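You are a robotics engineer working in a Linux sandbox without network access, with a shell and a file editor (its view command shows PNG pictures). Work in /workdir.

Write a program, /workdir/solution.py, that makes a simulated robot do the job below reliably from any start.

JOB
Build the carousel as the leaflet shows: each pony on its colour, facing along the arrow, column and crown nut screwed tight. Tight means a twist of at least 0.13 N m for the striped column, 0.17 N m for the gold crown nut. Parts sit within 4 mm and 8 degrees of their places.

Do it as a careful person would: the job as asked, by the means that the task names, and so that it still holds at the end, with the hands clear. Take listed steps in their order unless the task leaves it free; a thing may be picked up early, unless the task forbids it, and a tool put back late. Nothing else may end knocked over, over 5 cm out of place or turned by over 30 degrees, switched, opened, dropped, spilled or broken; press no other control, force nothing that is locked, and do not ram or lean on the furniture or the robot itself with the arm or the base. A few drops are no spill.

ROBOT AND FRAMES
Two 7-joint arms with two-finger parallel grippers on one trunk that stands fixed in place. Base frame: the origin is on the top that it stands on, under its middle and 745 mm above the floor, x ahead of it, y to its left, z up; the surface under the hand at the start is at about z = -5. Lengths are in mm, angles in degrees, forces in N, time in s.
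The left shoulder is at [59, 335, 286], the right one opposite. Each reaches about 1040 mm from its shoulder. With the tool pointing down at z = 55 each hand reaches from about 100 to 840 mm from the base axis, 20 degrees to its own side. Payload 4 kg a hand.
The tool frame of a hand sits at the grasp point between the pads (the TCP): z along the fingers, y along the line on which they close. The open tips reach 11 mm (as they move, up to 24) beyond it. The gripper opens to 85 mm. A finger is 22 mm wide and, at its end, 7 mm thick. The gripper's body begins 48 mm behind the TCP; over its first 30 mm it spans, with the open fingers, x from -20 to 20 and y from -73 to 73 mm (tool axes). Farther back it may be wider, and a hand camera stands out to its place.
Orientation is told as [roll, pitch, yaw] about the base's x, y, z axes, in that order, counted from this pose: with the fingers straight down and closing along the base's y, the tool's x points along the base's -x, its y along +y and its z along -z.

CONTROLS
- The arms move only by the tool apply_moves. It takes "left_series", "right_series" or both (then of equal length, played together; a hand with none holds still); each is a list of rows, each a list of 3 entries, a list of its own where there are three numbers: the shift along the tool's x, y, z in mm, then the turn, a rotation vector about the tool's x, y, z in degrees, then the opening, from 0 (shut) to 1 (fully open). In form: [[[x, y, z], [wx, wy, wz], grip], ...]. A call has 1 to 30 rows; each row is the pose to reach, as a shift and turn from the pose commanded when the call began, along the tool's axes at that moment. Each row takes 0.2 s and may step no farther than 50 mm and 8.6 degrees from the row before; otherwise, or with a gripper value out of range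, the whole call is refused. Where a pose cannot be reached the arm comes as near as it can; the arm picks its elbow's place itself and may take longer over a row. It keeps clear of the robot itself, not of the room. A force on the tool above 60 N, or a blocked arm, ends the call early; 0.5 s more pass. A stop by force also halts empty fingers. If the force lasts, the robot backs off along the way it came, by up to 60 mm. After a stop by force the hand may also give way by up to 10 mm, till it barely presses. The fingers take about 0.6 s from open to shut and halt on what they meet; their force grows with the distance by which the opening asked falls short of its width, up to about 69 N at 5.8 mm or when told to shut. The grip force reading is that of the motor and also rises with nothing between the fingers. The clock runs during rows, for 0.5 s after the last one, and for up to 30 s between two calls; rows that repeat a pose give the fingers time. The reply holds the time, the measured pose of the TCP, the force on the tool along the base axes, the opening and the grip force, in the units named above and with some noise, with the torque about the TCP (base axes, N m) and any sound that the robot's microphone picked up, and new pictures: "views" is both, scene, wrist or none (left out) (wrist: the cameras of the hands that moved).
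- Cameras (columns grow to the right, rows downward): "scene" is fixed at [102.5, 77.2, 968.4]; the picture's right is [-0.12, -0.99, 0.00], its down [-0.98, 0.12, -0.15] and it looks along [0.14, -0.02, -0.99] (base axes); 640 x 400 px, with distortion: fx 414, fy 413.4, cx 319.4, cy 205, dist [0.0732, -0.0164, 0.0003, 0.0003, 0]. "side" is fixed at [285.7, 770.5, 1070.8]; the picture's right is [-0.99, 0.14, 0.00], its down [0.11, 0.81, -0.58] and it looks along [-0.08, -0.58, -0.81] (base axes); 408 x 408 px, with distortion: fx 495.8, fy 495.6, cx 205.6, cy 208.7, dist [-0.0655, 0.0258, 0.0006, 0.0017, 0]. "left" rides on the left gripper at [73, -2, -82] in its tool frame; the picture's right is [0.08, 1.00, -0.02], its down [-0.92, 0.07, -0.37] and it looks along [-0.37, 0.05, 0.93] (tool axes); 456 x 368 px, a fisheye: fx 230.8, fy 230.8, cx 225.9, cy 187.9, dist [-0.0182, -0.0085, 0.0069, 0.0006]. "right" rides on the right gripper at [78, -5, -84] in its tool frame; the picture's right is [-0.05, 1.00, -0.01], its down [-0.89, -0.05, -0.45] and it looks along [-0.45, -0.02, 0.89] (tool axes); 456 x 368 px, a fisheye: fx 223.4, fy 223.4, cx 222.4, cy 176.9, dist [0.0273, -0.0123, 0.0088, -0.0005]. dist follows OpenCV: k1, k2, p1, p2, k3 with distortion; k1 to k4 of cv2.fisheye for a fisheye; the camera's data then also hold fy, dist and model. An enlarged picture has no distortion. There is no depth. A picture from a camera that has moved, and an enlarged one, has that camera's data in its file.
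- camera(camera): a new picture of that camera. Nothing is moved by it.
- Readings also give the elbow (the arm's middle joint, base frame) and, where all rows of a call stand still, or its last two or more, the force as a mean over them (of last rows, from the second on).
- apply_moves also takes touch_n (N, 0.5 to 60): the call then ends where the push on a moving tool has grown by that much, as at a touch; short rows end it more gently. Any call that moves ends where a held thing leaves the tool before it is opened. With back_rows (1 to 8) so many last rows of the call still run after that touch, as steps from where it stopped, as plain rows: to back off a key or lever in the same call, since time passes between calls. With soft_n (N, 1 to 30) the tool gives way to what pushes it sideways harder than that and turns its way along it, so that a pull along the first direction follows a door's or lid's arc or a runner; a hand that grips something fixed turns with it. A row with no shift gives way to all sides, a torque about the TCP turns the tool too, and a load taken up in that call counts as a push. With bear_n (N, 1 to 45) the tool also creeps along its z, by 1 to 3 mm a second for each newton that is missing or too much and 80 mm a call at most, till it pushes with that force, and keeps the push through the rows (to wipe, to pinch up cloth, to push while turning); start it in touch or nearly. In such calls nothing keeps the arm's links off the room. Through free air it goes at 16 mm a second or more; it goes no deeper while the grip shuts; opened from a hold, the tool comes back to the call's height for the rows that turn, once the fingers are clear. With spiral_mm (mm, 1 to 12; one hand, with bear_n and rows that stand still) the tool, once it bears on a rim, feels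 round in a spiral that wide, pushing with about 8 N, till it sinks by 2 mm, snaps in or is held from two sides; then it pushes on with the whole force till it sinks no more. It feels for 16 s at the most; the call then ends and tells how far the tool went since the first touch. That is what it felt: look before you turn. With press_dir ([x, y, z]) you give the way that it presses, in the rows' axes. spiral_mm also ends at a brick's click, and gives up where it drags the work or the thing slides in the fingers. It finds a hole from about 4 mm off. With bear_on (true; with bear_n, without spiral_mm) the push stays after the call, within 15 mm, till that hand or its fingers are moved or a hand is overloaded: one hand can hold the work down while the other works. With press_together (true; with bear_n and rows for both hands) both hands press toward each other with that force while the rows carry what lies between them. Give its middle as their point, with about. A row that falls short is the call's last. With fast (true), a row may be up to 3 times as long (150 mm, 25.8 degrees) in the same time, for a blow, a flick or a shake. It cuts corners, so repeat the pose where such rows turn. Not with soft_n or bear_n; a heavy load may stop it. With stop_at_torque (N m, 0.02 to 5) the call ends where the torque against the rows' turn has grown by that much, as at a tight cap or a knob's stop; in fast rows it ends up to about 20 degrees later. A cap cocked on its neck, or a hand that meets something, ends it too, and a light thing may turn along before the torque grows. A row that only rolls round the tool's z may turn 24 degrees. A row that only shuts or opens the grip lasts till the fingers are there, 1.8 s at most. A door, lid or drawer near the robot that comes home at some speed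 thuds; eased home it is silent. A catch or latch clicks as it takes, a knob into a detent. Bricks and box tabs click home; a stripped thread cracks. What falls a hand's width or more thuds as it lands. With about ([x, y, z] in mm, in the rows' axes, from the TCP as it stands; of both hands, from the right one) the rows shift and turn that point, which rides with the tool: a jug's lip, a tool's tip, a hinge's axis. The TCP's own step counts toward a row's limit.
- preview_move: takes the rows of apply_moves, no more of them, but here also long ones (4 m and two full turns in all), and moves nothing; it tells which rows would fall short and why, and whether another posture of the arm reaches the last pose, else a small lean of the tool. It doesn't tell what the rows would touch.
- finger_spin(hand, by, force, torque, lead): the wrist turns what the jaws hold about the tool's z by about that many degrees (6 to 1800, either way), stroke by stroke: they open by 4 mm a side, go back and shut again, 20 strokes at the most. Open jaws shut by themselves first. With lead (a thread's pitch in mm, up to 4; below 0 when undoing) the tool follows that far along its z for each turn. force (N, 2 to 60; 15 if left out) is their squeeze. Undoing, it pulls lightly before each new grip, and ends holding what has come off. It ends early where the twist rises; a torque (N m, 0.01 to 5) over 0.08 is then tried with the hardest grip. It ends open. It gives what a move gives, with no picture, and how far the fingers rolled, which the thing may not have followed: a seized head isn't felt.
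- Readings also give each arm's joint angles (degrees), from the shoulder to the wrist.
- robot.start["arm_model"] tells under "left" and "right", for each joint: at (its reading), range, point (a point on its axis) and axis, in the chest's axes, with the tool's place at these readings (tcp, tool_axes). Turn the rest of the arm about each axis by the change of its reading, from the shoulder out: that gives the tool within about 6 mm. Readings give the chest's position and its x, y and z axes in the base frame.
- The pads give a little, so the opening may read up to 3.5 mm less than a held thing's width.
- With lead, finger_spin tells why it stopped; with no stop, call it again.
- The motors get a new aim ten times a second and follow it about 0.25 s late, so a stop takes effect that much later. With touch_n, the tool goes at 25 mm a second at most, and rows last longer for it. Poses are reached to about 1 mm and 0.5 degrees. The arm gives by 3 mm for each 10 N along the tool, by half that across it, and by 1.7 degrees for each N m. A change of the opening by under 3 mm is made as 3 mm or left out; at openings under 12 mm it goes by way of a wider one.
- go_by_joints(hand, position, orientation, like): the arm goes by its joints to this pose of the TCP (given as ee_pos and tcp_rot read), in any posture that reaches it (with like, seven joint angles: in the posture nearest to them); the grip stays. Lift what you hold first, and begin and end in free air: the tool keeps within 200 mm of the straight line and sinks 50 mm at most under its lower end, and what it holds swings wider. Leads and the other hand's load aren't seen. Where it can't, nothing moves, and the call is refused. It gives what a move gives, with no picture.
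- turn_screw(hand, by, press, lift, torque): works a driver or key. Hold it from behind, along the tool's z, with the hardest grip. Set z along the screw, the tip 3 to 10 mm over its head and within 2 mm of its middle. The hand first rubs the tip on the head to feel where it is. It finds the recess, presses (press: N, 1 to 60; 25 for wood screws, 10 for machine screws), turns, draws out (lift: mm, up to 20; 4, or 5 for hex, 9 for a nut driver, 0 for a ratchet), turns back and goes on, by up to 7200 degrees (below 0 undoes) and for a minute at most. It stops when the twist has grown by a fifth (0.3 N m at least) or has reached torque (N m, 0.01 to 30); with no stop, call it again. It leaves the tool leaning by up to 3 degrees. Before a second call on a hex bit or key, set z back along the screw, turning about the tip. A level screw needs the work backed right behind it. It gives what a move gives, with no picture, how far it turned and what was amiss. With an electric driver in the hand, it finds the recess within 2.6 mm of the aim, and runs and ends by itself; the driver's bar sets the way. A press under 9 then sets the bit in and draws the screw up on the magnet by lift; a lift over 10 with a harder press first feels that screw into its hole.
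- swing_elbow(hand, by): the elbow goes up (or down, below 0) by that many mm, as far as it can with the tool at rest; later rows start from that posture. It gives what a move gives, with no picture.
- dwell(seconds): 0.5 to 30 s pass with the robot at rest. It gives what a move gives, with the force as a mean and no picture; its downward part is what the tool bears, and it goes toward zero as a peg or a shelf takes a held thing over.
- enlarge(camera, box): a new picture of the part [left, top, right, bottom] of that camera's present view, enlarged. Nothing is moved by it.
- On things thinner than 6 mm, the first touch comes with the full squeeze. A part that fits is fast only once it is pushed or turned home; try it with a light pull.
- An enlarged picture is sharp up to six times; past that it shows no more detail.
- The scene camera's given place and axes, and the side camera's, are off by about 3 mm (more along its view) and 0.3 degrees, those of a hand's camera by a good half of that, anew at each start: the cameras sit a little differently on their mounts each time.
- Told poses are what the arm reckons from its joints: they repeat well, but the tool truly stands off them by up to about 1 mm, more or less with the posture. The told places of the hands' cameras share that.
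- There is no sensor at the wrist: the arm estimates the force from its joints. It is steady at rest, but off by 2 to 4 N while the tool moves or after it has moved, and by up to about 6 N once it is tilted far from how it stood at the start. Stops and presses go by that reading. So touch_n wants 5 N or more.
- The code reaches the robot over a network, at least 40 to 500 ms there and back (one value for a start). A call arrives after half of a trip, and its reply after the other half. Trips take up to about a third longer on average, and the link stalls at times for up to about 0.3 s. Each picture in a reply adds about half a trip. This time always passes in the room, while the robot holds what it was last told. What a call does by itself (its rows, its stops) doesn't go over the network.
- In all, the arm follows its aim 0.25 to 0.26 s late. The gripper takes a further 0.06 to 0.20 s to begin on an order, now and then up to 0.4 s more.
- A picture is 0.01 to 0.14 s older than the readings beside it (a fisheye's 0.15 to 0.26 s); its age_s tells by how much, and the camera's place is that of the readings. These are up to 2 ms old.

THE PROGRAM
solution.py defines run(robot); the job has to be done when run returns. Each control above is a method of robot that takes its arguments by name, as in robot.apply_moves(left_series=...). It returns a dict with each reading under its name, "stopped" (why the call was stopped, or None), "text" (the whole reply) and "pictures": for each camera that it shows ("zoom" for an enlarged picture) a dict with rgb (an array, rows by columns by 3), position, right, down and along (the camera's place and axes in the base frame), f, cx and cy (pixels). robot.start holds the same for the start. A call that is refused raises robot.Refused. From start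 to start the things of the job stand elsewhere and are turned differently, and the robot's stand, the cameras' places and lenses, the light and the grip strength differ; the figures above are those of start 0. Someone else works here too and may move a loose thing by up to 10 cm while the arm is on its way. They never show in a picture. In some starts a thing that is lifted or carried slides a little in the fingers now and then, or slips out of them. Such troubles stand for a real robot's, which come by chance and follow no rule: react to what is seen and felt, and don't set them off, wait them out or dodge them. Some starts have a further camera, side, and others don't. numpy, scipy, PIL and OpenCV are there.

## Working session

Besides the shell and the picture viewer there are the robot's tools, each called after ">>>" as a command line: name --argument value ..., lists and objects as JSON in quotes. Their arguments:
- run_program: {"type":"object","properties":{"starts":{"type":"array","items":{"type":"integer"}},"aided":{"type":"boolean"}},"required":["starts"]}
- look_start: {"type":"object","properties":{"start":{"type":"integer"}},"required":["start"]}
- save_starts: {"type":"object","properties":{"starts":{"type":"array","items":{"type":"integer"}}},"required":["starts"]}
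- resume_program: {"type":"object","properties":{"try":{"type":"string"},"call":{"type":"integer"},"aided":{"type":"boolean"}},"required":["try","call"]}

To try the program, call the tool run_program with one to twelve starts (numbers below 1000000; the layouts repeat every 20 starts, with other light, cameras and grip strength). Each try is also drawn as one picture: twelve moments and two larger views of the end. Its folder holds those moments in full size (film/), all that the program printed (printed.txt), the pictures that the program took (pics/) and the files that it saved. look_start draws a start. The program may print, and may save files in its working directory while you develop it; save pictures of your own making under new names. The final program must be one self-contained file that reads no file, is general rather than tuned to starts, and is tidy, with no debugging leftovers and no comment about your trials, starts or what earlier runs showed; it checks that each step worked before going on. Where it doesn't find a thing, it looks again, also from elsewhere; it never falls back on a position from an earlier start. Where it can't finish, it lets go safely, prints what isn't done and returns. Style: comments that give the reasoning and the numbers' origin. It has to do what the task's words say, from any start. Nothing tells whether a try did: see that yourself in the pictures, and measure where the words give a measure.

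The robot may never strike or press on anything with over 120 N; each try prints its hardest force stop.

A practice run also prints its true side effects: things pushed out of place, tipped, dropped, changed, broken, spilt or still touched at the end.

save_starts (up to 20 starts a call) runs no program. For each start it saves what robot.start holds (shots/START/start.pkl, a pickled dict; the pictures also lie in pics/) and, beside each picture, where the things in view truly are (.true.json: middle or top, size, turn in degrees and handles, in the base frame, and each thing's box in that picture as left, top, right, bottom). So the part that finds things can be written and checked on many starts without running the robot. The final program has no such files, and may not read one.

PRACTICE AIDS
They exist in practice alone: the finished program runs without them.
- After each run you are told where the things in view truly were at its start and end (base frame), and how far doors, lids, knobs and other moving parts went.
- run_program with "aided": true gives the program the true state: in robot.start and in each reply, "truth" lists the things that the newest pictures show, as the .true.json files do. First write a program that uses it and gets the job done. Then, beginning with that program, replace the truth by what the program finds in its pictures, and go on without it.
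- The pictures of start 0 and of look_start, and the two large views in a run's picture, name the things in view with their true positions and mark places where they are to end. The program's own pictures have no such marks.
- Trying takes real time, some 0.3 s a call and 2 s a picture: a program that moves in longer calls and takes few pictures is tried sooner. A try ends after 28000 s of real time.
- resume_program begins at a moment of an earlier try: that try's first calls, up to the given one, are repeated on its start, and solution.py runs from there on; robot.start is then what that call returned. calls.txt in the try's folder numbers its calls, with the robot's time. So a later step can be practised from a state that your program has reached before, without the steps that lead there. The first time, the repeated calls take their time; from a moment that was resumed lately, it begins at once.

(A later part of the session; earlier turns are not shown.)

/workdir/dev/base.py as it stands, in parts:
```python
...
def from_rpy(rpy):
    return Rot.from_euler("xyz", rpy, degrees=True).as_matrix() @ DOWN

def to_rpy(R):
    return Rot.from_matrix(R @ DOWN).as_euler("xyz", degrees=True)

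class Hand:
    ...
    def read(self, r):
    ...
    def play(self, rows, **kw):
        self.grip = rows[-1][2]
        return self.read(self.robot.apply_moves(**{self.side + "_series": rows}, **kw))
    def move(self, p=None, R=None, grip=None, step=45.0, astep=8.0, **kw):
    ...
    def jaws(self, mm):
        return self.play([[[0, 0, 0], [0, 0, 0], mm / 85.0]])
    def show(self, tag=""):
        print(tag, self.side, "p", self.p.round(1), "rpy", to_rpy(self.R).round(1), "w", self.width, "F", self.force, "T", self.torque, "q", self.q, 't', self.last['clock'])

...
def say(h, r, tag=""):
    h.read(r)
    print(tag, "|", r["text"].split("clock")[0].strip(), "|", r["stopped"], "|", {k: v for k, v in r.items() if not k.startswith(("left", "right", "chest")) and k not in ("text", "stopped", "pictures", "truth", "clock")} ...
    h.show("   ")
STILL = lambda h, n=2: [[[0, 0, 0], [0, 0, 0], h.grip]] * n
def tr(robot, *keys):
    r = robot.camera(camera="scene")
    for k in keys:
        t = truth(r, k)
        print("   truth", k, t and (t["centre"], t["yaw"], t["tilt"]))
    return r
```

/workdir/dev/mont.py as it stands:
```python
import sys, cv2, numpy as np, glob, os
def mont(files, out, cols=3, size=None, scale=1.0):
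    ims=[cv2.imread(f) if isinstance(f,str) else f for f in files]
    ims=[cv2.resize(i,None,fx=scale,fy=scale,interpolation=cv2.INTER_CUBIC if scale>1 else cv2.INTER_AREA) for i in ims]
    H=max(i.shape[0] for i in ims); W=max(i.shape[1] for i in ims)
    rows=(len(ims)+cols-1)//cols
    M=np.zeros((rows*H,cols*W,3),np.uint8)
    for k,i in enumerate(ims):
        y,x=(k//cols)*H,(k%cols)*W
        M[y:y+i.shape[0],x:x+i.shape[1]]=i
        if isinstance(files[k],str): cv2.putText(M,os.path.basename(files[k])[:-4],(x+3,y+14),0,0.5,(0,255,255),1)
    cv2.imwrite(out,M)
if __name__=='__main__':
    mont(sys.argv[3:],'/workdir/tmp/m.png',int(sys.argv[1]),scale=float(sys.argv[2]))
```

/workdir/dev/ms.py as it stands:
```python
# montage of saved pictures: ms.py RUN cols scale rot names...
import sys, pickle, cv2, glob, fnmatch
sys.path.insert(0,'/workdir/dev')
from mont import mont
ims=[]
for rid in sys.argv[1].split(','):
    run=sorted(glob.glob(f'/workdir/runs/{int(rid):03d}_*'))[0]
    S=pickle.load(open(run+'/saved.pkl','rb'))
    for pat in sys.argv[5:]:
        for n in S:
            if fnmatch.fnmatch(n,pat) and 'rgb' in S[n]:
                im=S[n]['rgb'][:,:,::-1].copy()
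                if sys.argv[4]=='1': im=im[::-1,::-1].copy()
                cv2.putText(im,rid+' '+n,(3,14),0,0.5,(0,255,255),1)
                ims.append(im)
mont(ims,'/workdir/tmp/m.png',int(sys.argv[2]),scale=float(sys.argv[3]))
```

```bash
cd /workdir; cat >> dev/base.py <<'EOF'
def extra(r):
    return {k: v for k, v in r.items() if not k.startswith(("left", "right", "chest")) and k not in ("text", "stopped", "pictures", "truth", "clock")}
def unload(H):
    for _ in range(3):
        f = H.force[2]
        if abs(f) < 2.5: break
        H.play([[[0, 0, -0.3 * f], [0, 0, 0], H.grip]])
EOF
cat > dev/e5.py <<'EOF'

def run(robot):
    H = Hand(robot, "right"); H.grip = 0
    unload(H); H.show()
    H.jaws(18); H.show()
    p0 = np.array([292.5, 73.5, 137])
    H.move(p0, from_rpy([0, 0, 60]))
    H.move(p0, from_rpy([0, 0, 170])); H.move(p0, from_rpy([0, 0, -110])); H.move(p0, from_rpy([0, 0, -10])); H.show()
    H.jaws(0); H.show()
    tr(robot, "column", "platform", "board")
    tot = 0
    H.play(STILL(H, 4), bear_n=30); H.show()
    for i in range(36):
        r = H.play([[[0, 0, 0], [0, 0, 8], 0]])
        tot += 8
        ex = extra(r)
        ts = [H.torque[2]]
        for k in range(3):
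            H.read(robot.dwell(seconds=0.5)); ts.append(H.torque[2])
        print(tot, H.p[2], to_rpy(H.R)[2].round(1), H.force[2], np.array(ts), np.mean(ts).round(2), ex or "")
        if i % 6 == 5: tr(robot, "column", "platform")
EOF
cat dev/base.py dev/e5.py > solution.py
```

```text
(no output)
```

>>> resume_program --try "006_start0" --call 55 --aided true

```text
start 0: the program ran to its end; ended at 370 s after 161 calls; force stops 0; side effects: carousel column is still touched; picture: runs/007_start0/film.png
truly, at the start (base frame, mm): pink carousel pony middle [209.0, 226.0, 49.0], turned -80.0 degrees; teal carousel pony middle [191.0, 324.0, 49.0], turned -80.0 degrees; purple carousel pony middle [293.0, 240.0, 49.0], turned -80.0 degrees; yellow carousel pony middle [273.0, 338.0, 49.0], turned -80.0 degrees; striped canopy middle [401.0, -142.0, 23.0], turned 44.0 degrees; blue pennant middle [320.0, 253.0, 4.0], turned 159.0 degrees; striped column middle [256.0, -86.0, 65.0], turned -177.0 degrees; gold crown nut middle [200.0, -169.0, 11.0], turned -79.0 degrees; carousel leaflet middle [575.0, 138.0, 127.0], turned -78.0 degrees; book middle [421.0, 573.0, 98.0], turned -33.0 degrees; carousel platform middle [293.0, 73.0, 17.0], turned -80.0 degrees; green work board middle [312.0, 77.0, 4.0], turned -80.0 degrees; pink t-shirt middle [428.0, -385.0, 27.0], its own corners (two of the hem, then the upper outer ends) [[447.0, -462.0, -4.0], [425.0, -393.0, -4.0], [516.0, -319.0, -4.0], [362.0, -453.0, -4.0]], the middle of its top edge [435.0, -299.0, 0.0], 20% lying open
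truly, at the end (base frame, mm): pink carousel pony middle [218.0, 238.0, 49.0], turned -80.0 degrees; teal carousel pony middle [196.0, 336.0, 49.0], turned -80.0 degrees; purple carousel pony middle [296.0, 252.0, 49.0], turned -80.0 degrees; yellow carousel pony middle [279.0, 350.0, 49.0], turned -80.0 degrees; striped canopy middle [403.0, -130.0, 23.0], turned 44.0 degrees; blue pennant middle [323.0, 262.0, 4.0], turned 152.0 degrees; striped column middle [295.0, 76.0, 88.0], turned 136.0 degrees; gold crown nut middle [199.0, -169.0, 11.0], turned -79.0 degrees; carousel platform middle [295.0, 76.0, 17.0], turned -84.0 degrees; green work board middle [318.0, 89.0, 4.0], turned -80.0 degrees; carousel leaflet middle [575.0, 138.0, 127.0], turned -78.0 degrees; book middle [421.0, 573.0, 98.0], turned -33.0 degrees
.05] q [ 37.1  37.1 -35.8  95.9  25.3  55.1  87.8] t 190.8
8 137.2 -18.1 27.4 [-0.03 -0.07 -0.06 -0.07] -0.06 
16 136.6 -26.0 29.6 [-0.09 -0.1  -0.1  -0.12] -0.1 
24 136.4 -34.0 27.1 [-0.03 -0.06 -0.06 -0.05] -0.05 
32 136.3 -41.8 25.9 [-0.05 -0.06 -0.07 -0.07] -0.06 
40 136.2 -49.7 26.0 [-0.04 -0.06 -0.06 -0.06] -0.06 
48 136.1 -58.1 26.9 [0.08 0.04 0.03 0.04] 0.05 
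   truth column ([292.0, 78.0, 89.0], -96.0, 0)
   truth platform ([292.0, 78.0, 17.0], -83.0, 0)
56 135.9 -66.1 25.0 [0.05 0.04 0.05 0.02] 0.04 
64 135.9 -73.8 26.4 [-0.03 -0.05 -0.04 -0.06] -0.04 
72 135.8 -82.1 27.1 [-0.09 -0.09 -0.1  -0.09] -0.09 
80 135.8 -89.7 27.0 [-0.09 -0.09 -0.1  -0.1 ] -0.1 
88 135.7 -97.9 24.4 [0.04 0.03 0.03 0.02] 0.03 
96 135.7 -105.9 23.0 [ 0.   -0.02 -0.01 -0.03] -0.02 
   truth column ([294.0, 80.0, 88.0], -143.0, 0)
   truth platform ([294.0, 80.0, 17.0], -83.0, 0)
104 135.5 -114.1 24.9 [0.05 0.03 0.03 0.04] 0.04 
112 135.4 -122.0 24.3 [-0.03 -0.03 -0.06 -0.04] -0.04 
120 135.3 -130.0 24.8 [-0.02 -0.06 -0.03 -0.06] -0.04 
128 135.2 -138.0 24.4 [-0.02 -0.05 -0.03 -0.03] -0.03 
136 135.1 -146.0 21.1 [0.07 0.06 0.05 0.04] 0.06 
144 135.1 -153.7 19.3 [ 0.01  0.01 -0.01 -0.01] 0.0 
   truth column ([295.0, 80.0, 88.0], 170.0, 0)
   truth platform ([295.0, 80.0, 17.0], -83.0, 0)
152 135.2 -161.8 21.8 [ 0.01 -0.02 -0.02 -0.03] -0.02 
160 135.0 -170.0 21.4 [ 0.03  0.   -0.02 -0.02] -0.0 
168 134.8 -177.9 21.4 [-0.08 -0.13 -0.14 -0.15] -0.12 
176 134.3 174.3 20.8 [ 0.01 -0.05 -0.05 -0.06] -0.04 
184 134.0 166.4 22.8 [0.09 0.04 0.04 0.04] 0.05 
192 133.6 158.0 21.5 [ 0.04 -0.02 -0.02 -0.02] -0.0 
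   truth column ([296.0, 78.0, 88.0], 136.0, 0)
   truth platform ([296.0, 78.0, 17.0], -84.0, 0)
200 133.2 150.0 19.0 [0.16 0.08 0.07 0.06] 0.09 
208 132.9 142.3 17.6 [0.15 0.1  0.08 0.07] 0.1 
216 132.5 133.8 18.6 [ 0.07 -0.01 -0.02 -0.03] 0.0 
224 132.1 126.0 18.9 [ 0.   -0.06 -0.08 -0.09] -0.06 
232 131.6 118.0 19.5 [0.1  0.05 0.04 0.03] 0.06 
240 131.5 109.9 16.3 [0.14 0.06 0.06 0.04] 0.08 
   truth column ([295.0, 77.0, 88.0], 136.0, 0)
   truth platform ([295.0, 77.0, 17.0], -84.0, 0)
248 131.1 102.3 17.0 [0.15 0.13 0.07 0.09] 0.11 
256 130.9 94.4 13.1 [0.24 0.18 0.18 0.16] 0.19 
264 130.7 86.2 16.3 [ 0.01 -0.01 -0.03 -0.05] -0.02 
272 130.5 78.0 16.0 [0.13 0.09 0.06 0.03] 0.08 
280 130.3 70.2 14.8 [0.16 0.1  0.1  0.1 ] 0.12 
288 130.3 62.2 14.8 [0.08 0.03 0.   0.  ] 0.03 
   truth column ([295.0, 76.0, 88.0], 136.0, 0)
   truth platform ([295.0, 76.0, 17.0], -84.0, 0)
```

```bash
cd /workdir; head -c 1800 runs/007*/printed.txt
```

```text
 right p [292.4  73.2 131.4] rpy [   0.     0.2 -160. ] w 9.6 F [ 2.2 -0.2  1.8] T [ 0.48 -0.16 -0.02] q [ 62.9  32.    4.4  97.9  -2.9  50.1 -37.3] t 172.0
 right p [290.7  71.8 131.3] rpy [   0.     0.1 -159.9] w 18.0 F [-1.5 -2.5  3.1] T [ 0.2  -0.22 -0.05] q [ 63.   31.8   4.4  98.2  -2.9  50.  -37.3] t 173.2
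 right p [292.7  73.3 136.6] rpy [ -0.    0.3 -10.1] w 18.0 F [-1.2 -2.3 -0.4] T [ 0.36 -0.13 -0.05] q [ 36.9  37.1 -35.8  96.2  25.2  55.   88. ] t 187.4
 right p [292.7  72.8 137.6] rpy [  0.    0.3 -10.2] w 9.6 F [-1.3 -3.9  0.2] T [ 0.35 -0.13 -0.02] q [ 36.9  37.  -35.8  96.2  25.1  55.2  88. ] t 188.8
   truth column ([291.0, 73.0, 89.0], -52.0, 0)
   truth platform ([291.0, 73.0, 17.0], -83.0, 0)
   truth board ([316.0, 86.0, 4.0], -80.0, 0)
 right p [293.5  75.  137.6] rpy [  0.1   0.1 -10.2] w 9.6 F [-3.3 -8.1 31.3] T [-0.15  0.05 -0.05] q [ 37.1  37.1 -35.8  95.9  25.3  55.1  87.8] t 190.8
8 137.2 -18.1 27.4 [-0.03 -0.07 -0.06 -0.07] -0.06 
16 136.6 -26.0 29.6 [-0.09 -0.1  -0.1  -0.12] -0.1 
24 136.4 -34.0 27.1 [-0.03 -0.06 -0.06 -0.05] -0.05 
32 136.3 -41.8 25.9 [-0.05 -0.06 -0.07 -0.07] -0.06 
40 136.2 -49.7 26.0 [-0.04 -0.06 -0.06 -0.06] -0.06 
48 136.1 -58.1 26.9 [0.08 0.04 0.03 0.04] 0.05 
   truth column ([292.0, 78.0, 89.0], -96.0, 0)
   truth platform ([292.0, 78.0, 17.0], -83.0, 0)
56 135.9 -66.1 25.0 [0.05 0.04 0.05 0.02] 0.04 
64 135.9 -73.8 26.4 [-0.03 -0.05 -0.04 -0.06] -0.04 
72 135.8 -82.1 27.1 [-0.09 -0.09 -0.1  -0.09] -0.09 
80 135.8 -89.7 27.0 [-0.09 -0.09 -0.1  -0.1 ] -0.1 
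88 135.7 -97.9 24.4 [0.04 0.03 0.03 0.02] 0.03 
96 135.7 -105.9 23.0 [ 0.   -0.02 -0.01 -0.03] -0.02 
   truth column ([294.0, 80.0, 88.0], -143.0, 0)
   truth platform ([294.0, 80.0, 17.0], -83.0, 0)
104 135.5 -114.1 24.9 [0.05 0.03 0.03 0.04] 0.04 
112 135.4 -1
```

```bash
cd /workdir; cat > dev/e5.py <<'EOF'

def run(robot):
    H = Hand(robot, "right")
    say(H, robot.finger_spin(hand="right", by=720, force=15, lead=2.0), "spin")
    tr(robot, "column", "platform", "board")
    p0 = np.array([292.3, 73.2, 120])
    R = from_rpy([0, 0, -100])
    H.jaws(42)
    for lim in (0.12, 0.2, 0.3, 0.4, 0.6, 1.0, 2.0):
        H.move(p0, R)
        H.jaws(0); H.show("grip")
        rows = [[[0, 0, 0], [0, 0, 0], 0]] * 3 + [[[0, 0, 0], [0, 0, 3 * (k + 1)], 0] for k in range(27)]
        r = H.play(rows, bear_n=12 if lim < 0.9 else 25, stop_at_torque=lim)
        print(lim, r["stopped"], extra(r) if not r["stopped"] else ""); H.show("turned")
        H.read(robot.dwell(seconds=1)); H.show("dwell")
        unload(H)
        H.jaws(42)
        tr(robot, "column", "platform", "board")
EOF
sed -i 's/, "q", self.q, .t., self.last\[.clock.\])/, "q7", self.q[6], "t", self.last["clock"])/' dev/base.py
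cat dev/base.py dev/e5.py > solution.py
```

```text
(no output)
```

>>> resume_program --try "005_start0" --call 17 --aided true

```text
start 0: the program ran to its end; ended at 291 s after 54 calls; force stops 0; side effects: the hand isn't clear of carousel column; picture: runs/008_start0/film.png
truly, at the start (base frame, mm): pink carousel pony middle [209.0, 226.0, 49.0], turned -80.0 degrees; teal carousel pony middle [191.0, 324.0, 49.0], turned -80.0 degrees; purple carousel pony middle [293.0, 240.0, 49.0], turned -80.0 degrees; yellow carousel pony middle [273.0, 338.0, 49.0], turned -80.0 degrees; striped canopy middle [401.0, -142.0, 23.0], turned 44.0 degrees; blue pennant middle [320.0, 253.0, 4.0], turned 159.0 degrees; striped column middle [256.0, -86.0, 65.0], turned -177.0 degrees; gold crown nut middle [200.0, -169.0, 11.0], turned -79.0 degrees; carousel leaflet middle [575.0, 138.0, 127.0], turned -78.0 degrees; book middle [421.0, 573.0, 98.0], turned -33.0 degrees; carousel platform middle [293.0, 73.0, 17.0], turned -80.0 degrees; green work board middle [312.0, 77.0, 4.0], turned -80.0 degrees; pink t-shirt middle [428.0, -385.0, 27.0], its own corners (two of the hem, then the upper outer ends) [[447.0, -462.0, -4.0], [425.0, -393.0, -4.0], [516.0, -319.0, -4.0], [362.0, -453.0, -4.0]], the middle of its top edge [435.0, -299.0, 0.0], 20% lying open
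truly, at the end (base frame, mm): pink carousel pony middle [216.0, 234.0, 49.0], turned -81.0 degrees; teal carousel pony middle [200.0, 332.0, 49.0], turned -81.0 degrees; purple carousel pony middle [300.0, 247.0, 49.0], turned -81.0 degrees; yellow carousel pony middle [279.0, 345.0, 49.0], turned -81.0 degrees; striped canopy middle [398.0, -137.0, 23.0], turned 43.0 degrees; blue pennant middle [324.0, 257.0, 4.0], turned 158.0 degrees; striped column middle [296.0, 76.0, 88.0], turned 150.0 degrees; gold crown nut middle [199.0, -169.0, 11.0], turned -79.0 degrees; carousel platform middle [296.0, 76.0, 17.0], turned -69.0 degrees; green work board middle [315.0, 83.0, 4.0], turned -81.0 degrees; carousel leaflet middle [575.0, 138.0, 127.0], turned -78.0 degrees; book middle [421.0, 573.0, 98.0], turned -33.0 degrees
-0.1 ] q7 7.8 t 222.1
dwell right p [292.3  74.7 120.4] rpy [   0.1    0.1 -102.8] w 28.7 F [-2.  -1.7  0.2] T [ 0.19 -0.3  -0.1 ] q7 7.8 t 223.9
   truth column ([293.0, 76.0, 88.0], -69.0, 0)
   truth platform ([293.0, 76.0, 17.0], 70.0, 0)
   truth board ([318.0, 86.0, 4.0], -81.0, 0)
grip right p [292.2  74.  120.8] rpy [   0.2   -0.2 -100.2] w 28.7 F [-1.4 -0.2  2. ] T [ 0.35 -0.41 -0.01] q7 9.8 t 228.6
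0.4 stopped in row 6 (right hand): the torque grew by the amount asked; the commanded pose is now the measured one 
turned right p [292.6  73.7 120.8] rpy [   0.2    0.1 -106.2] w 28.7 F [-1.6 -2.5  1.2] T [ 0.52 -0.43 -0.14] q7 4.9 t 230.8
dwell right p [292.6  73.8 120.8] rpy [   0.2    0.1 -106.2] w 28.7 F [-1.7 -3.7  0. ] T [ 0.45 -0.41 -0.16] q7 4.9 t 232.7
   truth column ([294.0, 76.0, 88.0], -75.0, 0)
   truth platform ([294.0, 76.0, 17.0], 65.0, 0)
   truth board ([318.0, 86.0, 4.0], -81.0, 0)
grip right p [292.3  72.7 119.7] rpy [   0.2    0.1 -100.2] w 29.3 F [ 0.3 -0.6  0.6] T [ 0.05 -0.11  0.11] q7 9.7 t 236.6
0.6 None {}
turned right p [293.3  75.2 119.5] rpy [ -0.3   0.4 179.4] w 29.3 F [ 0.1 -1.8 12.3] T [ 0.17 -0.02  0.41] q7 -56.4 t 244.2
dwell right p [293.3  75.2 119.5] rpy [ -0.3   0.5 179.4] w 29.3 F [-0.1 -1.9 12.2] T [ 0.18 -0.08  0.36] q7 -56.5 t 246.0
   truth column ([297.0, 74.0, 88.0], -155.0, 0)
   truth platform ([297.0, 74.0, 17.0], -15.0, 0)
   truth board ([318.0, 86.0, 4.0], -81.0, 0)
grip right p [293.2  72.7 120.1] rpy [   0.4    0.3 -100.4] w 28.4 F [ 2.3 -3.   0.2] T [ 0.3  -0.02  0.01] q7 9.3 t 255.0
1.0 None {}
turned right p [293.3  79.9 110.7] rpy [ -1.5   0.9 179.9] w 28.4 F [-0.6  1.1 23.5] T [ 0.32 -0.04  0.42] q7 -55.6 t 266.2
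dwell right p [293.3  79.9 110.6] rpy [ -1.5   0.9 179.6] w 28.4 F [-0.4  0.7 26. ] T [ 0.36 -0.11  0.33] q7 -55.8 t 268.0
   truth column ([294.0, 75.0, 88.0], -166.0, 0)
   truth platform ([294.0, 75.0, 17.0], -25.0, 0)
   truth board ([317.0, 85.0, 4.0], -81.0, 0)
grip right p [293.   72.6 120.9] rpy [   0.2    0.  -100.1] w 29.3 F [ 0.7 -1.4  0. ] T [ 0.13 -0.2  -0.13] q7 9.6 t 277.5
2.0 None {}
turned right p [294.5  78.  115.1] rpy [ -1.    0.7 180. ] w 29.3 F [ 0.2 -1.5 24.7] T [ 0.42 -0.15  0.52] q7 -55.7 t 284.3
dwell right p [294.4  78.  115. ] rpy [ -1.1   0.8 179.5] w 29.3 F [-0.2 -1.6 24.7] T [ 0.5  -0.17  0.39] q7 -56.1 t 286.1
   truth column ([296.0, 76.0, 88.0], 150.0, 0)
   truth platform ([296.0, 76.0, 17.0], -69.0, 0)
   truth board ([315.0, 83.0, 4.0], -81.0, 0)
```

```bash
cd /workdir; head -c 3600 runs/008*/printed.txt
```

```text
spin |  | None | {'fingers rolled': 577.0, 'strokes': 11}
    right p [290.7  72.9 134.9] rpy [   0.    -1.  -168.5] w 14.8 F [-0.9 -1.9  0.6] T [ 0.25 -0.07 -0.08] q7 -45.5 t 198.9
   truth column ([290.0, 73.0, 88.0], -64.0, 0)
   truth platform ([290.0, 73.0, 17.0], 76.0, 0)
   truth board ([317.0, 86.0, 4.0], -80.0, 0)
grip right p [291.7  73.  119.9] rpy [  -0.3   -0.3 -100.1] w 28.4 F [-2.7 -1.4  1.4] T [ 0.27 -0.08 -0.01] q7 10.4 t 204.7
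0.12 stopped in row 5 (right hand): the torque grew by the amount asked; the commanded pose is now the measured one 
turned right p [293.1  73.6 120. ] rpy [  -0.1   -0.1 -100.7] w 28.4 F [-0.2 -1.6  0.6] T [ 0.35 -0.15 -0.16] q7 9.8 t 206.4
dwell right p [292.9  73.7 120. ] rpy [  -0.1   -0.1 -100.6] w 28.4 F [ 1.2 -2.   0.3] T [ 0.35 -0.17 -0.13] q7 9.9 t 208.2
   truth column ([293.0, 73.0, 88.0], -64.0, 0)
   truth platform ([293.0, 73.0, 17.0], 75.0, 0)
   truth board ([318.0, 86.0, 4.0], -81.0, 0)
grip right p [292.8  73.5 120.5] rpy [  0.   -0.1 -99.9] w 28.4 F [-1.8 -1.9 -1.4] T [ 0.27 -0.3  -0.17] q7 10.4 t 212.2
0.2 stopped in row 6 (right hand): the torque grew by the amount asked; the commanded pose is now the measured one 
turned right p [293.2  75.6 120.2] rpy [   0.1    0.3 -102.6] w 28.4 F [ 0.  -2.2  1. ] T [ 0.26 -0.11 -0.19] q7 8.1 t 214.1
dwell right p [293.3  75.7 120.2] rpy [   0.     0.3 -102.6] w 28.4 F [-0.5 -2.2  0.1] T [ 0.22 -0.08 -0.17] q7 8.1 t 215.9
   truth column ([293.0, 75.0, 88.0], -67.0, 0)
   truth platform ([293.0, 75.0, 17.0], 73.0, 0)
   truth board ([318.0, 86.0, 4.0], -81.0, 0)
grip right p [292.5  73.1 120.3] rpy [   0.1   -0.3 -100. ] w 28.7 F [-1.2 -3.2  0.5] T [ 0.36 -0.31 -0.07] q7 10.1 t 220.3
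0.3 stopped in row 6 (right hand): the torque grew by the amount asked; the commanded pose is now the measured one 
turned right p [292.2  74.8 120.4] rpy [   0.1    0.1 -102.8] w 28.7 F [-1.  -1.9  1.8] T [ 0.24 -0.39 -0.1 ] q7 7.8 t 222.1
dwell right p [292.3  74.7 120.4] rpy [   0.1    0.1 -102.8] w 28.7 F [-2.  -1.7  0.2] T [ 0.19 -0.3  -0.1 ] q7 7.8 t 223.9
   truth column ([293.0, 76.0, 88.0], -69.0, 0)
   truth platform ([293.0, 76.0, 17.0], 70.0, 0)
   truth board ([318.0, 86.0, 4.0], -81.0, 0)
grip right p [292.2  74.  120.8] rpy [   0.2   -0.2 -100.2] w 28.7 F [-1.4 -0.2  2. ] T [ 0.35 -0.41 -0.01] q7 9.8 t 228.6
0.4 stopped in row 6 (right hand): the torque grew by the amount asked; the commanded pose is now the measured one 
turned right p [292.6  73.7 120.8] rpy [   0.2    0.1 -106.2] w 28.7 F [-1.6 -2.5  1.2] T [ 0.52 -0.43 -0.14] q7 4.9 t 230.8
dwell right p [292.6  73.8 120.8] rpy [   0.2    0.1 -106.2] w 28.7 F [-1.7 -3.7  0. ] T [ 0.45 -0.41 -0.16] q7 4.9 t 232.7
   truth column ([294.0, 76.0, 88.0], -75.0, 0)
   truth platform ([294.0, 76.0, 17.0], 65.0, 0)
   truth board ([318.0, 86.0, 4.0], -81.0, 0)
grip right p [292.3  72.7 119.7] rpy [   0.2    0.1 -100.2] w 29.3 F [ 0.3 -0.6  0.6] T [ 0.05 -0.11  0.11] q7 9.7 t 236.6
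0.6 None {}
turned right p [293.3  75.2 119.5] rpy [ -0.3   0.4 179.4] w 29.3 F [ 0.1 -1.8 12.3] T [ 0.17 -0.02  0.41] q7 -56.4 t 244.2
dwell right p [293.3  75.2 119.5] rpy [ -0.3   0.5 179.4] w 29.3 F [-0.1 -1.9 12.2] T [ 0.18 -0.08  0.36] q7 -56.5 t 246.0
   truth column ([297.0, 74.0, 88.0], -155.0, 0)
   truth platform ([297.0, 74.0, 17.0], -15.0, 0)
   truth board ([318.0, 86.0, 4.0], -81.0, 0)
grip right p [293.2  72.7 120.1] rpy [   0.4    0.3 -100.4] w 28.4 F [ 2.3 -3.   0.2] T [ 0.3  -0.02  0.01] q7 9.3 t 255.0
1.0 None {}
turned right p [293.3  79.9 110.7] rpy [ -1.5   0.9 179.9] w 28.4 F [-0.6  1.1 23.5] T [
```

```bash
cd /workdir
mkdir -p src; cat > src/a_geometry.py <<'EOF'
import itertools
import math

import cv2
import numpy as np
from scipy.spatial import ConvexHull
from scipy.spatial.transform import Rotation

X, Y, Z = np.eye(3)


class Setback(Exception):
    """A step did not work; it may be tried again."""


# ---------------------------------------------------------------- geometry
# Poses are 4 x 4 matrices; lengths are in mm and angles in degrees.

def unit(v):
    return np.asarray(v, float) / np.linalg.norm(v, axis=-1, keepdims=True)


def frame(origin=(0, 0, 0), axes=np.eye(3)):
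    pose = np.eye(4)
    pose[:3, :3], pose[:3, 3] = axes, origin
    return pose


def shift(x=0.0, y=0.0, z=0.0):
    return frame((x, y, z))


def turn(axis, degrees):
    return frame(axes=Rotation.from_rotvec(unit(axis) * degrees, degrees=True).as_matrix())


def inverse(pose):
    return frame(-pose[:3, :3].T @ pose[:3, 3], pose[:3, :3].T)


def place(pose, points):
    return np.asarray(points) @ pose[:3, :3].T + pose[:3, 3]


def turn_vector(pose):
    return Rotation.from_matrix(pose[:3, :3]).as_rotvec(degrees=True)


def apart(a, b):
    """Distance and angle between two poses."""
    step = inverse(a) @ b
    return np.linalg.norm(step[:3, 3]), np.linalg.norm(turn_vector(step))


def between(a, b, share):
    step = inverse(a) @ b
    axes = Rotation.from_rotvec(turn_vector(step) * share, degrees=True).as_matrix()
    return a @ frame(step[:3, 3] * share, axes)


def heading(pose):
    return math.degrees(math.atan2(pose[1, 0], pose[0, 0]))


def lean(pose):
    return math.degrees(math.acos(np.clip(pose[2, 2], -1, 1)))


def wrap(degrees, period=360.0):
    return (degrees + period / 2) % period - period / 2


def upright(origin, degrees=0.0):
    return frame(origin) @ turn(Z, degrees)


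POINTING_DOWN = turn(Y, 180)    # the tool's axes at roll = pitch = yaw = 0
EOF
cat > dev/arm0.py <<'EOF'

class Chain:
    def __init__(self, start, side):
        model = start["arm_model"][side]
        link = frame(start["chest position"], np.array(start["chest axes"]).T)
        self.points, self.axes = [], []
        for point, axis, at in zip(model["point"], model["axis"], model["at"]):
            self.points.append(place(link, point))
            self.axes.append(unit(link[:3, :3] @ axis))
            link = link @ frame(point) @ turn(axis, -at) @ inverse(frame(point))
        self.tool = link @ frame(model["tcp"], Rotation.from_matrix(np.array(model["tool_axes"]).T).as_matrix())
        self.low, self.high = np.array(model["range"]).T
        self.signs = np.sign(np.sum(self.axes, axis=1))
        self.shoulder = np.r_[self.points[0][:2], self.points[1][2]]
        self.upper, self.fore, self.hand = np.diff([p[2] for p in self.points[1::2]] + [self.tool[2, 3]])

    def forward(self, joints):
        link = np.eye(4)
        for point, axis, angle in zip(self.points, self.axes, joints):
            link = link @ frame(point) @ turn(axis, angle) @ frame(-point)
        return link @ self.tool

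    def posture(self, pose):
        reach = place(pose, -self.hand * Z) - self.shoulder
        span = np.linalg.norm(reach)
        bend = (span**2 - self.upper**2 - self.fore**2) / (2 * self.upper * self.fore)
        if abs(bend) >= 1:
            return None, math.inf
        bend, ahead = math.acos(bend), reach / span
        foot = (span**2 + self.upper**2 - self.fore**2) / (2 * span)
        swing = np.arange(-30.0, 31.0, 10.0)
        out = Rotation.from_rotvec(np.outer(swing, ahead), degrees=True).apply(unit(Z - ahead[2] * ahead))
        along = (foot * ahead + math.sqrt(self.upper**2 - foot**2) * out) / self.upper
        hinge = np.cross(out, ahead)
        shoulder = np.stack([np.cross(hinge, along), hinge, along], -1)
        fore = shoulder @ Rotation.from_rotvec(bend * Y).as_matrix()
        wrist = fore.transpose(0, 2, 1) @ pose[:3, :3] @ self.tool[:3, :3].T

        def zyz(m, s):
            return np.c_[np.arctan2(s * m[:, 1, 2], s * m[:, 0, 2]), s * np.arccos(np.clip(m[:, 2, 2], -1, 1)),
                         np.arctan2(s * m[:, 2, 1], -s * m[:, 2, 0])]

        joints = np.c_[zyz(shoulder, np.where(shoulder[:, 2, 0] < 0, 1, -1)), np.full(len(swing), bend), zyz(wrist, 1)]
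        joints = np.degrees(joints) * self.signs
        room = np.minimum(joints - self.low, self.high - joints) / [15, 10, 15, 3, 15, 6, 15]
        strain = np.where(room.min(1) > 1, np.maximum(0, 3 - room).sum(1) + np.abs(swing) / 10, math.inf)
        return joints[strain.argmin()], strain.min()


class Arm:
    def __init__(self, robot, side):
        self.robot, self.side = robot, side
        self.chain = Chain(robot.start, side)
        self.read(robot.start)
        self.opening = 85.0
        pic = robot.start["pictures"][side]
        self.lens = pic
        self.mount = inverse(self.pose) @ frame(pic["position"], np.c_[pic["right"], pic["down"], pic["along"]])

    def read(self, reply):
        s = self.side
        axes = Rotation.from_euler("xyz", reply[s + "_tcp_rot"], degrees=True).as_matrix()
        self.pose = frame(reply[s + "_ee_pos"], axes) @ POINTING_DOWN
        self.width = reply[s + "_grip_width"]
        self.joints = np.array(reply[s + "_joint angles"])
        self.clock = reply["clock"]
        return reply

    def follow(self, poses, **options):
        steps, last = [], self.pose
        for pose in poses:
            far, angle = apart(last, pose)
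            count = max(1, math.ceil(far / 45), math.ceil(angle / 7.5))
            steps += [between(last, pose, (k + 1) / count) for k in range(count)]
            last = pose
        origin = self.pose
        while steps:
            some, steps = steps[:22], steps[22:]
            rows = [[(inverse(origin) @ p)[:3, 3].tolist(), turn_vector(inverse(origin) @ p).tolist(), self.opening / 85] for p in some]
            reply = self.read(self.robot.apply_moves(**{self.side + "_series": rows}, **options))
            if reply["stopped"]:
                print("STOP", reply["stopped"]); break
            origin = some[-1]
        return reply

    def travel(self, goal, height=230):
        t0 = self.clock
        a = shift(z=max(0, height - self.pose[2, 3])) @ self.pose
        b = shift(z=max(0, height - goal[2, 3])) @ goal
        qb, strain = self.chain.posture(b)
        qa = self.joints
        way = [self.chain.forward(qa + (qb - qa) * s) for s in np.linspace(0, 1, 200)]
        path = [a]
        for s, w in zip(np.linspace(0, 1, 200), way):
            w = frame(a[:3, 3] * (1 - s) + b[:3, 3] * s, w[:3, :3])
            far, angle = apart(path[-1], w)
            if far > 40 or angle > 6: path.append(w)
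        self.follow(path + [b, goal])
        print(self.side, "travel", np.round(apart(self.pose, goal), 2), self.chain.posture(goal)[0].round(0), self.joints.round(0), round(self.clock - t0, 1))
EOF
cat > dev/e6.py <<'EOF'
import pickle
np.set_printoptions(precision=2, suppress=True, linewidth=200)
SAVED = {}
def project(pic, P):
    d = np.asarray(P, float) - np.asarray(pic["position"])
    x, y, z = d @ np.asarray(pic["right"]), d @ np.asarray(pic["down"]), d @ np.asarray(pic["along"])
    if pic.get("model") == "fisheye":
        r = np.hypot(x, y) + 1e-9; t = np.arctan2(r, z); k = pic["dist"]
        s = t * (1 + k[0] * t**2 + k[1] * t**4 + k[2] * t**6) / r
    else:
        s = 1 / z
    return np.stack([pic["cx"] + pic["f"] * x * s, pic["cy"] + pic["f"] * y * s], -1)
def zoom(robot, name, cam, pic, P, half, arm=None):
    u, v = project(pic, P)
    h = pic["f"] * half / np.linalg.norm(np.asarray(P) - pic["position"])
    H, W = pic["rgb"].shape[:2]
    box = [int(round(b)) for b in [max(0, u - h), max(0, v - h), min(W, u + h), min(H, v + h)]]
    try: r = robot.enlarge(camera=cam, box=box)
    except robot.Refused as e:
        print(name, box, e); return
    SAVED[name] = dict(r["pictures"]["zoom"], truth=r["truth"], camera=cam, box=box, tool=arm and arm.pose, width=arm and arm.width)
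def hz(a, name, P, half):
    c = a.pose @ a.mount
    zoom(a.robot, name, a.side, dict(a.lens, position=c[:3, 3], right=c[:3, 0], down=c[:3, 1], along=c[:3, 2]), P, half, a)
def run(robot):
    L, R = Arm(robot, "left"), Arm(robot, "right")
    T = lambda k: [t for t in robot.start["truth"] if k in t["name"]][0]
    C = lambda k: np.array(T(k)["centre"])
    down = lambda p, yaw: upright(p, yaw) @ POINTING_DOWN
    park = {L: down([200, 572, 380], 150), R: down([200, -572, 380], -150)}
    for a in (L, R): a.travel(park[a], 330)
    sc = robot.start["pictures"]["scene"]
    B = upright(C("board"), T("board")["yaw"])
    zoom(robot, "s_all", "scene", sc, [300, 0, 0], 480)
    zoom(robot, "s_left", "scene", sc, place(B, [-220, 20, 0]), 190)
    zoom(robot, "s_right", "scene", sc, place(B, [170, -70, 0]), 230)
    zoom(robot, "s_leaf", "scene", sc, C("leaflet"), 170)
    pl = C("platform")
    for a, s in ((R, -1), (L, 1)):
        n = a.side[0]
        a.travel(down(pl + [-50, -s * 30, 170], 180 - s * 40))
        hz(a, n + "_plat1", pl, 100)
        hz(a, n + "_fing", place(a.pose, [0, 0, 5]), 62)
        hz(a, n + "_f1", place(a.pose, [0, 45, 2]), 20)
        hz(a, n + "_f2", place(a.pose, [0, -45, 2]), 20)
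        if a is R: hz(a, "r_col1", C("column"), 80); hz(a, "r_can1", C("canopy"), 100)
        else: hz(a, "l_ponies", place(B, [-220, -30, 40]), 110)
        a.travel(down(pl + [-40, s * 70, 170], 180 + s * 30))
        hz(a, n + "_plat2", pl, 100)
        if a is R:
            hz(a, "r_col2", C("column"), 80); hz(a, "r_can2", C("canopy"), 100)
            p = C("nut") + [0, 30, 200]
            if a.chain.posture(down(p, 180))[1] < 9: a.travel(down(p, 180))
            hz(a, "r_nut", C("nut"), 50)
        else:
            a.travel(down(place(B, [-200, 0, 220]), 180))
            hz(a, "l_wide", place(B, [-220, 10, 0]), 170)
            hz(a, "l_pen", C("pennant"), 55)
            hz(a, "l_yel", C("yellow"), 55)
            hz(a, "l_teal", C("teal"), 55)
        if a is R: a.travel(park[a], 330)
    g = L.pose.copy()
    for d in (0.3, 0.6, 0.9, 0.6, 0.3, 0):
        L.follow([shift(x=d, y=d) @ g]); print(d, (L.pose - g)[:3, 3], turn_vector(inverse(g) @ L.pose))
    pickle.dump(SAVED, open("saved.pkl", "wb"))
EOF
cat src/a_geometry.py dev/arm0.py dev/e6.py > solution.py
```

```text
(no output)
```

>>> run_program --starts '[0]' --aided true

```text
start 0: the program ran to its end; ended at 57 s after 41 calls; force stops 0; side effects: none; picture: runs/009_start0/film.png
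truly, at the start (base frame, mm): pink carousel pony middle [209.0, 226.0, 49.0], turned -80.0 degrees; teal carousel pony middle [191.0, 324.0, 49.0], turned -80.0 degrees; purple carousel pony middle [293.0, 240.0, 49.0], turned -80.0 degrees; yellow carousel pony middle [273.0, 338.0, 49.0], turned -80.0 degrees; striped canopy middle [401.0, -142.0, 23.0], turned 44.0 degrees; blue pennant middle [320.0, 253.0, 4.0], turned 159.0 degrees; striped column middle [256.0, -86.0, 65.0], turned -177.0 degrees; gold crown nut middle [200.0, -169.0, 11.0], turned -79.0 degrees; carousel leaflet middle [575.0, 138.0, 127.0], turned -78.0 degrees; book middle [421.0, 573.0, 98.0], turned -33.0 degrees; carousel platform middle [293.0, 73.0, 17.0], turned -80.0 degrees; green work board middle [312.0, 77.0, 4.0], turned -80.0 degrees; pink t-shirt middle [428.0, -385.0, 27.0], its own corners (two of the hem, then the upper outer ends) [[447.0, -462.0, -4.0], [425.0, -393.0, -4.0], [516.0, -319.0, -4.0], [362.0, -453.0, -4.0]], the middle of its top edge [435.0, -299.0, 0.0], 20% lying open
truly, at the end (base frame, mm): pink carousel pony middle [209.0, 225.0, 49.0], turned -80.0 degrees; teal carousel pony middle [191.0, 323.0, 49.0], turned -80.0 degrees; purple carousel pony middle [292.0, 240.0, 49.0], turned -80.0 degrees; yellow carousel pony middle [271.0, 337.0, 49.0], turned -80.0 degrees; striped canopy middle [401.0, -142.0, 23.0], turned 44.0 degrees; blue pennant middle [320.0, 253.0, 4.0], turned 159.0 degrees; striped column middle [256.0, -86.0, 65.0], turned -177.0 degrees; gold crown nut middle [200.0, -169.0, 11.0], turned -79.0 degrees; carousel platform middle [293.0, 73.0, 17.0], turned -80.0 degrees; green work board middle [312.0, 77.0, 4.0], turned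 -80.0 degrees; carousel leaflet middle [575.0, 138.0, 127.0], turned -78.0 degrees; book middle [421.0, 573.0, 98.0], turned -33.0 degrees
left travel [0.71 0.  ] [-60.  -5.  -0.  98.   0.  87.  90.] [-50.  -5.   9.  98.   1.  87.  89.] 7.1
right travel [0.81 0.28] [-60.  -5.  -0.  98.  -0.  87.  90.] [-39.  -6.  19.  98.   2.  87.  88.] 14.3
right travel [2.4  0.51] [ 67.  28.   0.  92.   0.  59. -27.] [ -76.  -46. -109.   91.  -44.   76.   13.] 6.6
right travel [0.64 0.17] [ 60.  18.  -0. 108.   0.  53. -90.] [-72. -44. -94. 107. -46.  75. -39.] 7.0
right travel [0.81 0.37] [ 54.  -2.   0. 129.   0.  54. -54.] [-45. -22. -74. 127. -25.  61. -15.] 4.1
right travel [1.   0.17] [-60.  -5.  -0.  98.  -0.  87.  90.] [-11.  -8.  42.  98.   5.  88.  83.] 4.2
left travel [0.79 0.42] [ 57.  13.  -0. 116.   0.  51. -17.] [-70. -36. -96. 114. -39.  67.  30.] 33.2
left travel [0.92 0.32] [ 44.   5.  -0. 127.  -0.  48. -74.] [-73. -41. -76. 126. -43.  72. -13.] 5.9
left travel [1.05 0.25] [ 14.  -5.  -0. 128.   0.  57. -14.] [-68. -15. -65. 127. -16.  60.  12.] 3.1
0.3 [0. 0. 0.] [ 0.   0.  -0.1]
0.6 [1.1 0.7 0. ] [0. 0. 0.]
0.9 [1.  0.7 0. ] [ 0.   0.1 -0.1]
0.6 [-0.1  0.7 -0.2] [ 0.   0.1 -0.1]
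0.3 [ 0.   0.7 -0.1] [-0.   0.1  0.4]
0 [ 0.8 -0.3 -0.1] [ 0.1 -0.5 -0.1]
```

```bash
cd /workdir; python3 dev/ms.py 9 6 0.55 0 '[lr]_*'
```

```text
(no output)
```

```bash
cd /workdir; python3 - <<'EOF'
s=open('dev/arm0.py').read()
i=s.index("        qa = self.joints"); j=s.index("        print(self.side, \"travel\"")
s=s[:i]+'''        if a[2, 3] > self.pose[2, 3] + 1: self.follow([a])
        try:
            self.read(self.robot.go_by_joints(hand=self.side, position=b[:3, 3].tolist(), like=qb.tolist(),
                orientation=Rotation.from_matrix((b @ POINTING_DOWN)[:3, :3]).as_euler("xyz", degrees=True).tolist()))
        except self.robot.Refused as e:
            print(e); return
        if b[2, 3] > goal[2, 3]: self.follow([goal])
'''+s[j:]
open('dev/arm0.py','w').write(s)
s=open('dev/e6.py').read()
i=s.index("    g = L.pose.copy()"); j=s.index("    pickle.dump")
open('dev/e6.py','w').write(s[:i]+s[j:])
EOF
sed -i 's/^        print(self.side, "travel".*/        if apart(self.pose, goal)[0] > 2 or np.abs(self.chain.posture(goal)[0] - self.joints).max() > 25: print(self.side, np.round(apart(self.pose, goal), 2), self.chain.posture(goal)[0].round(0), self.joints.round(0))/' dev/arm0.py
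cat src/a_geometry.py dev/arm0.py dev/e6.py > solution.py
```

```text
(no output)
```

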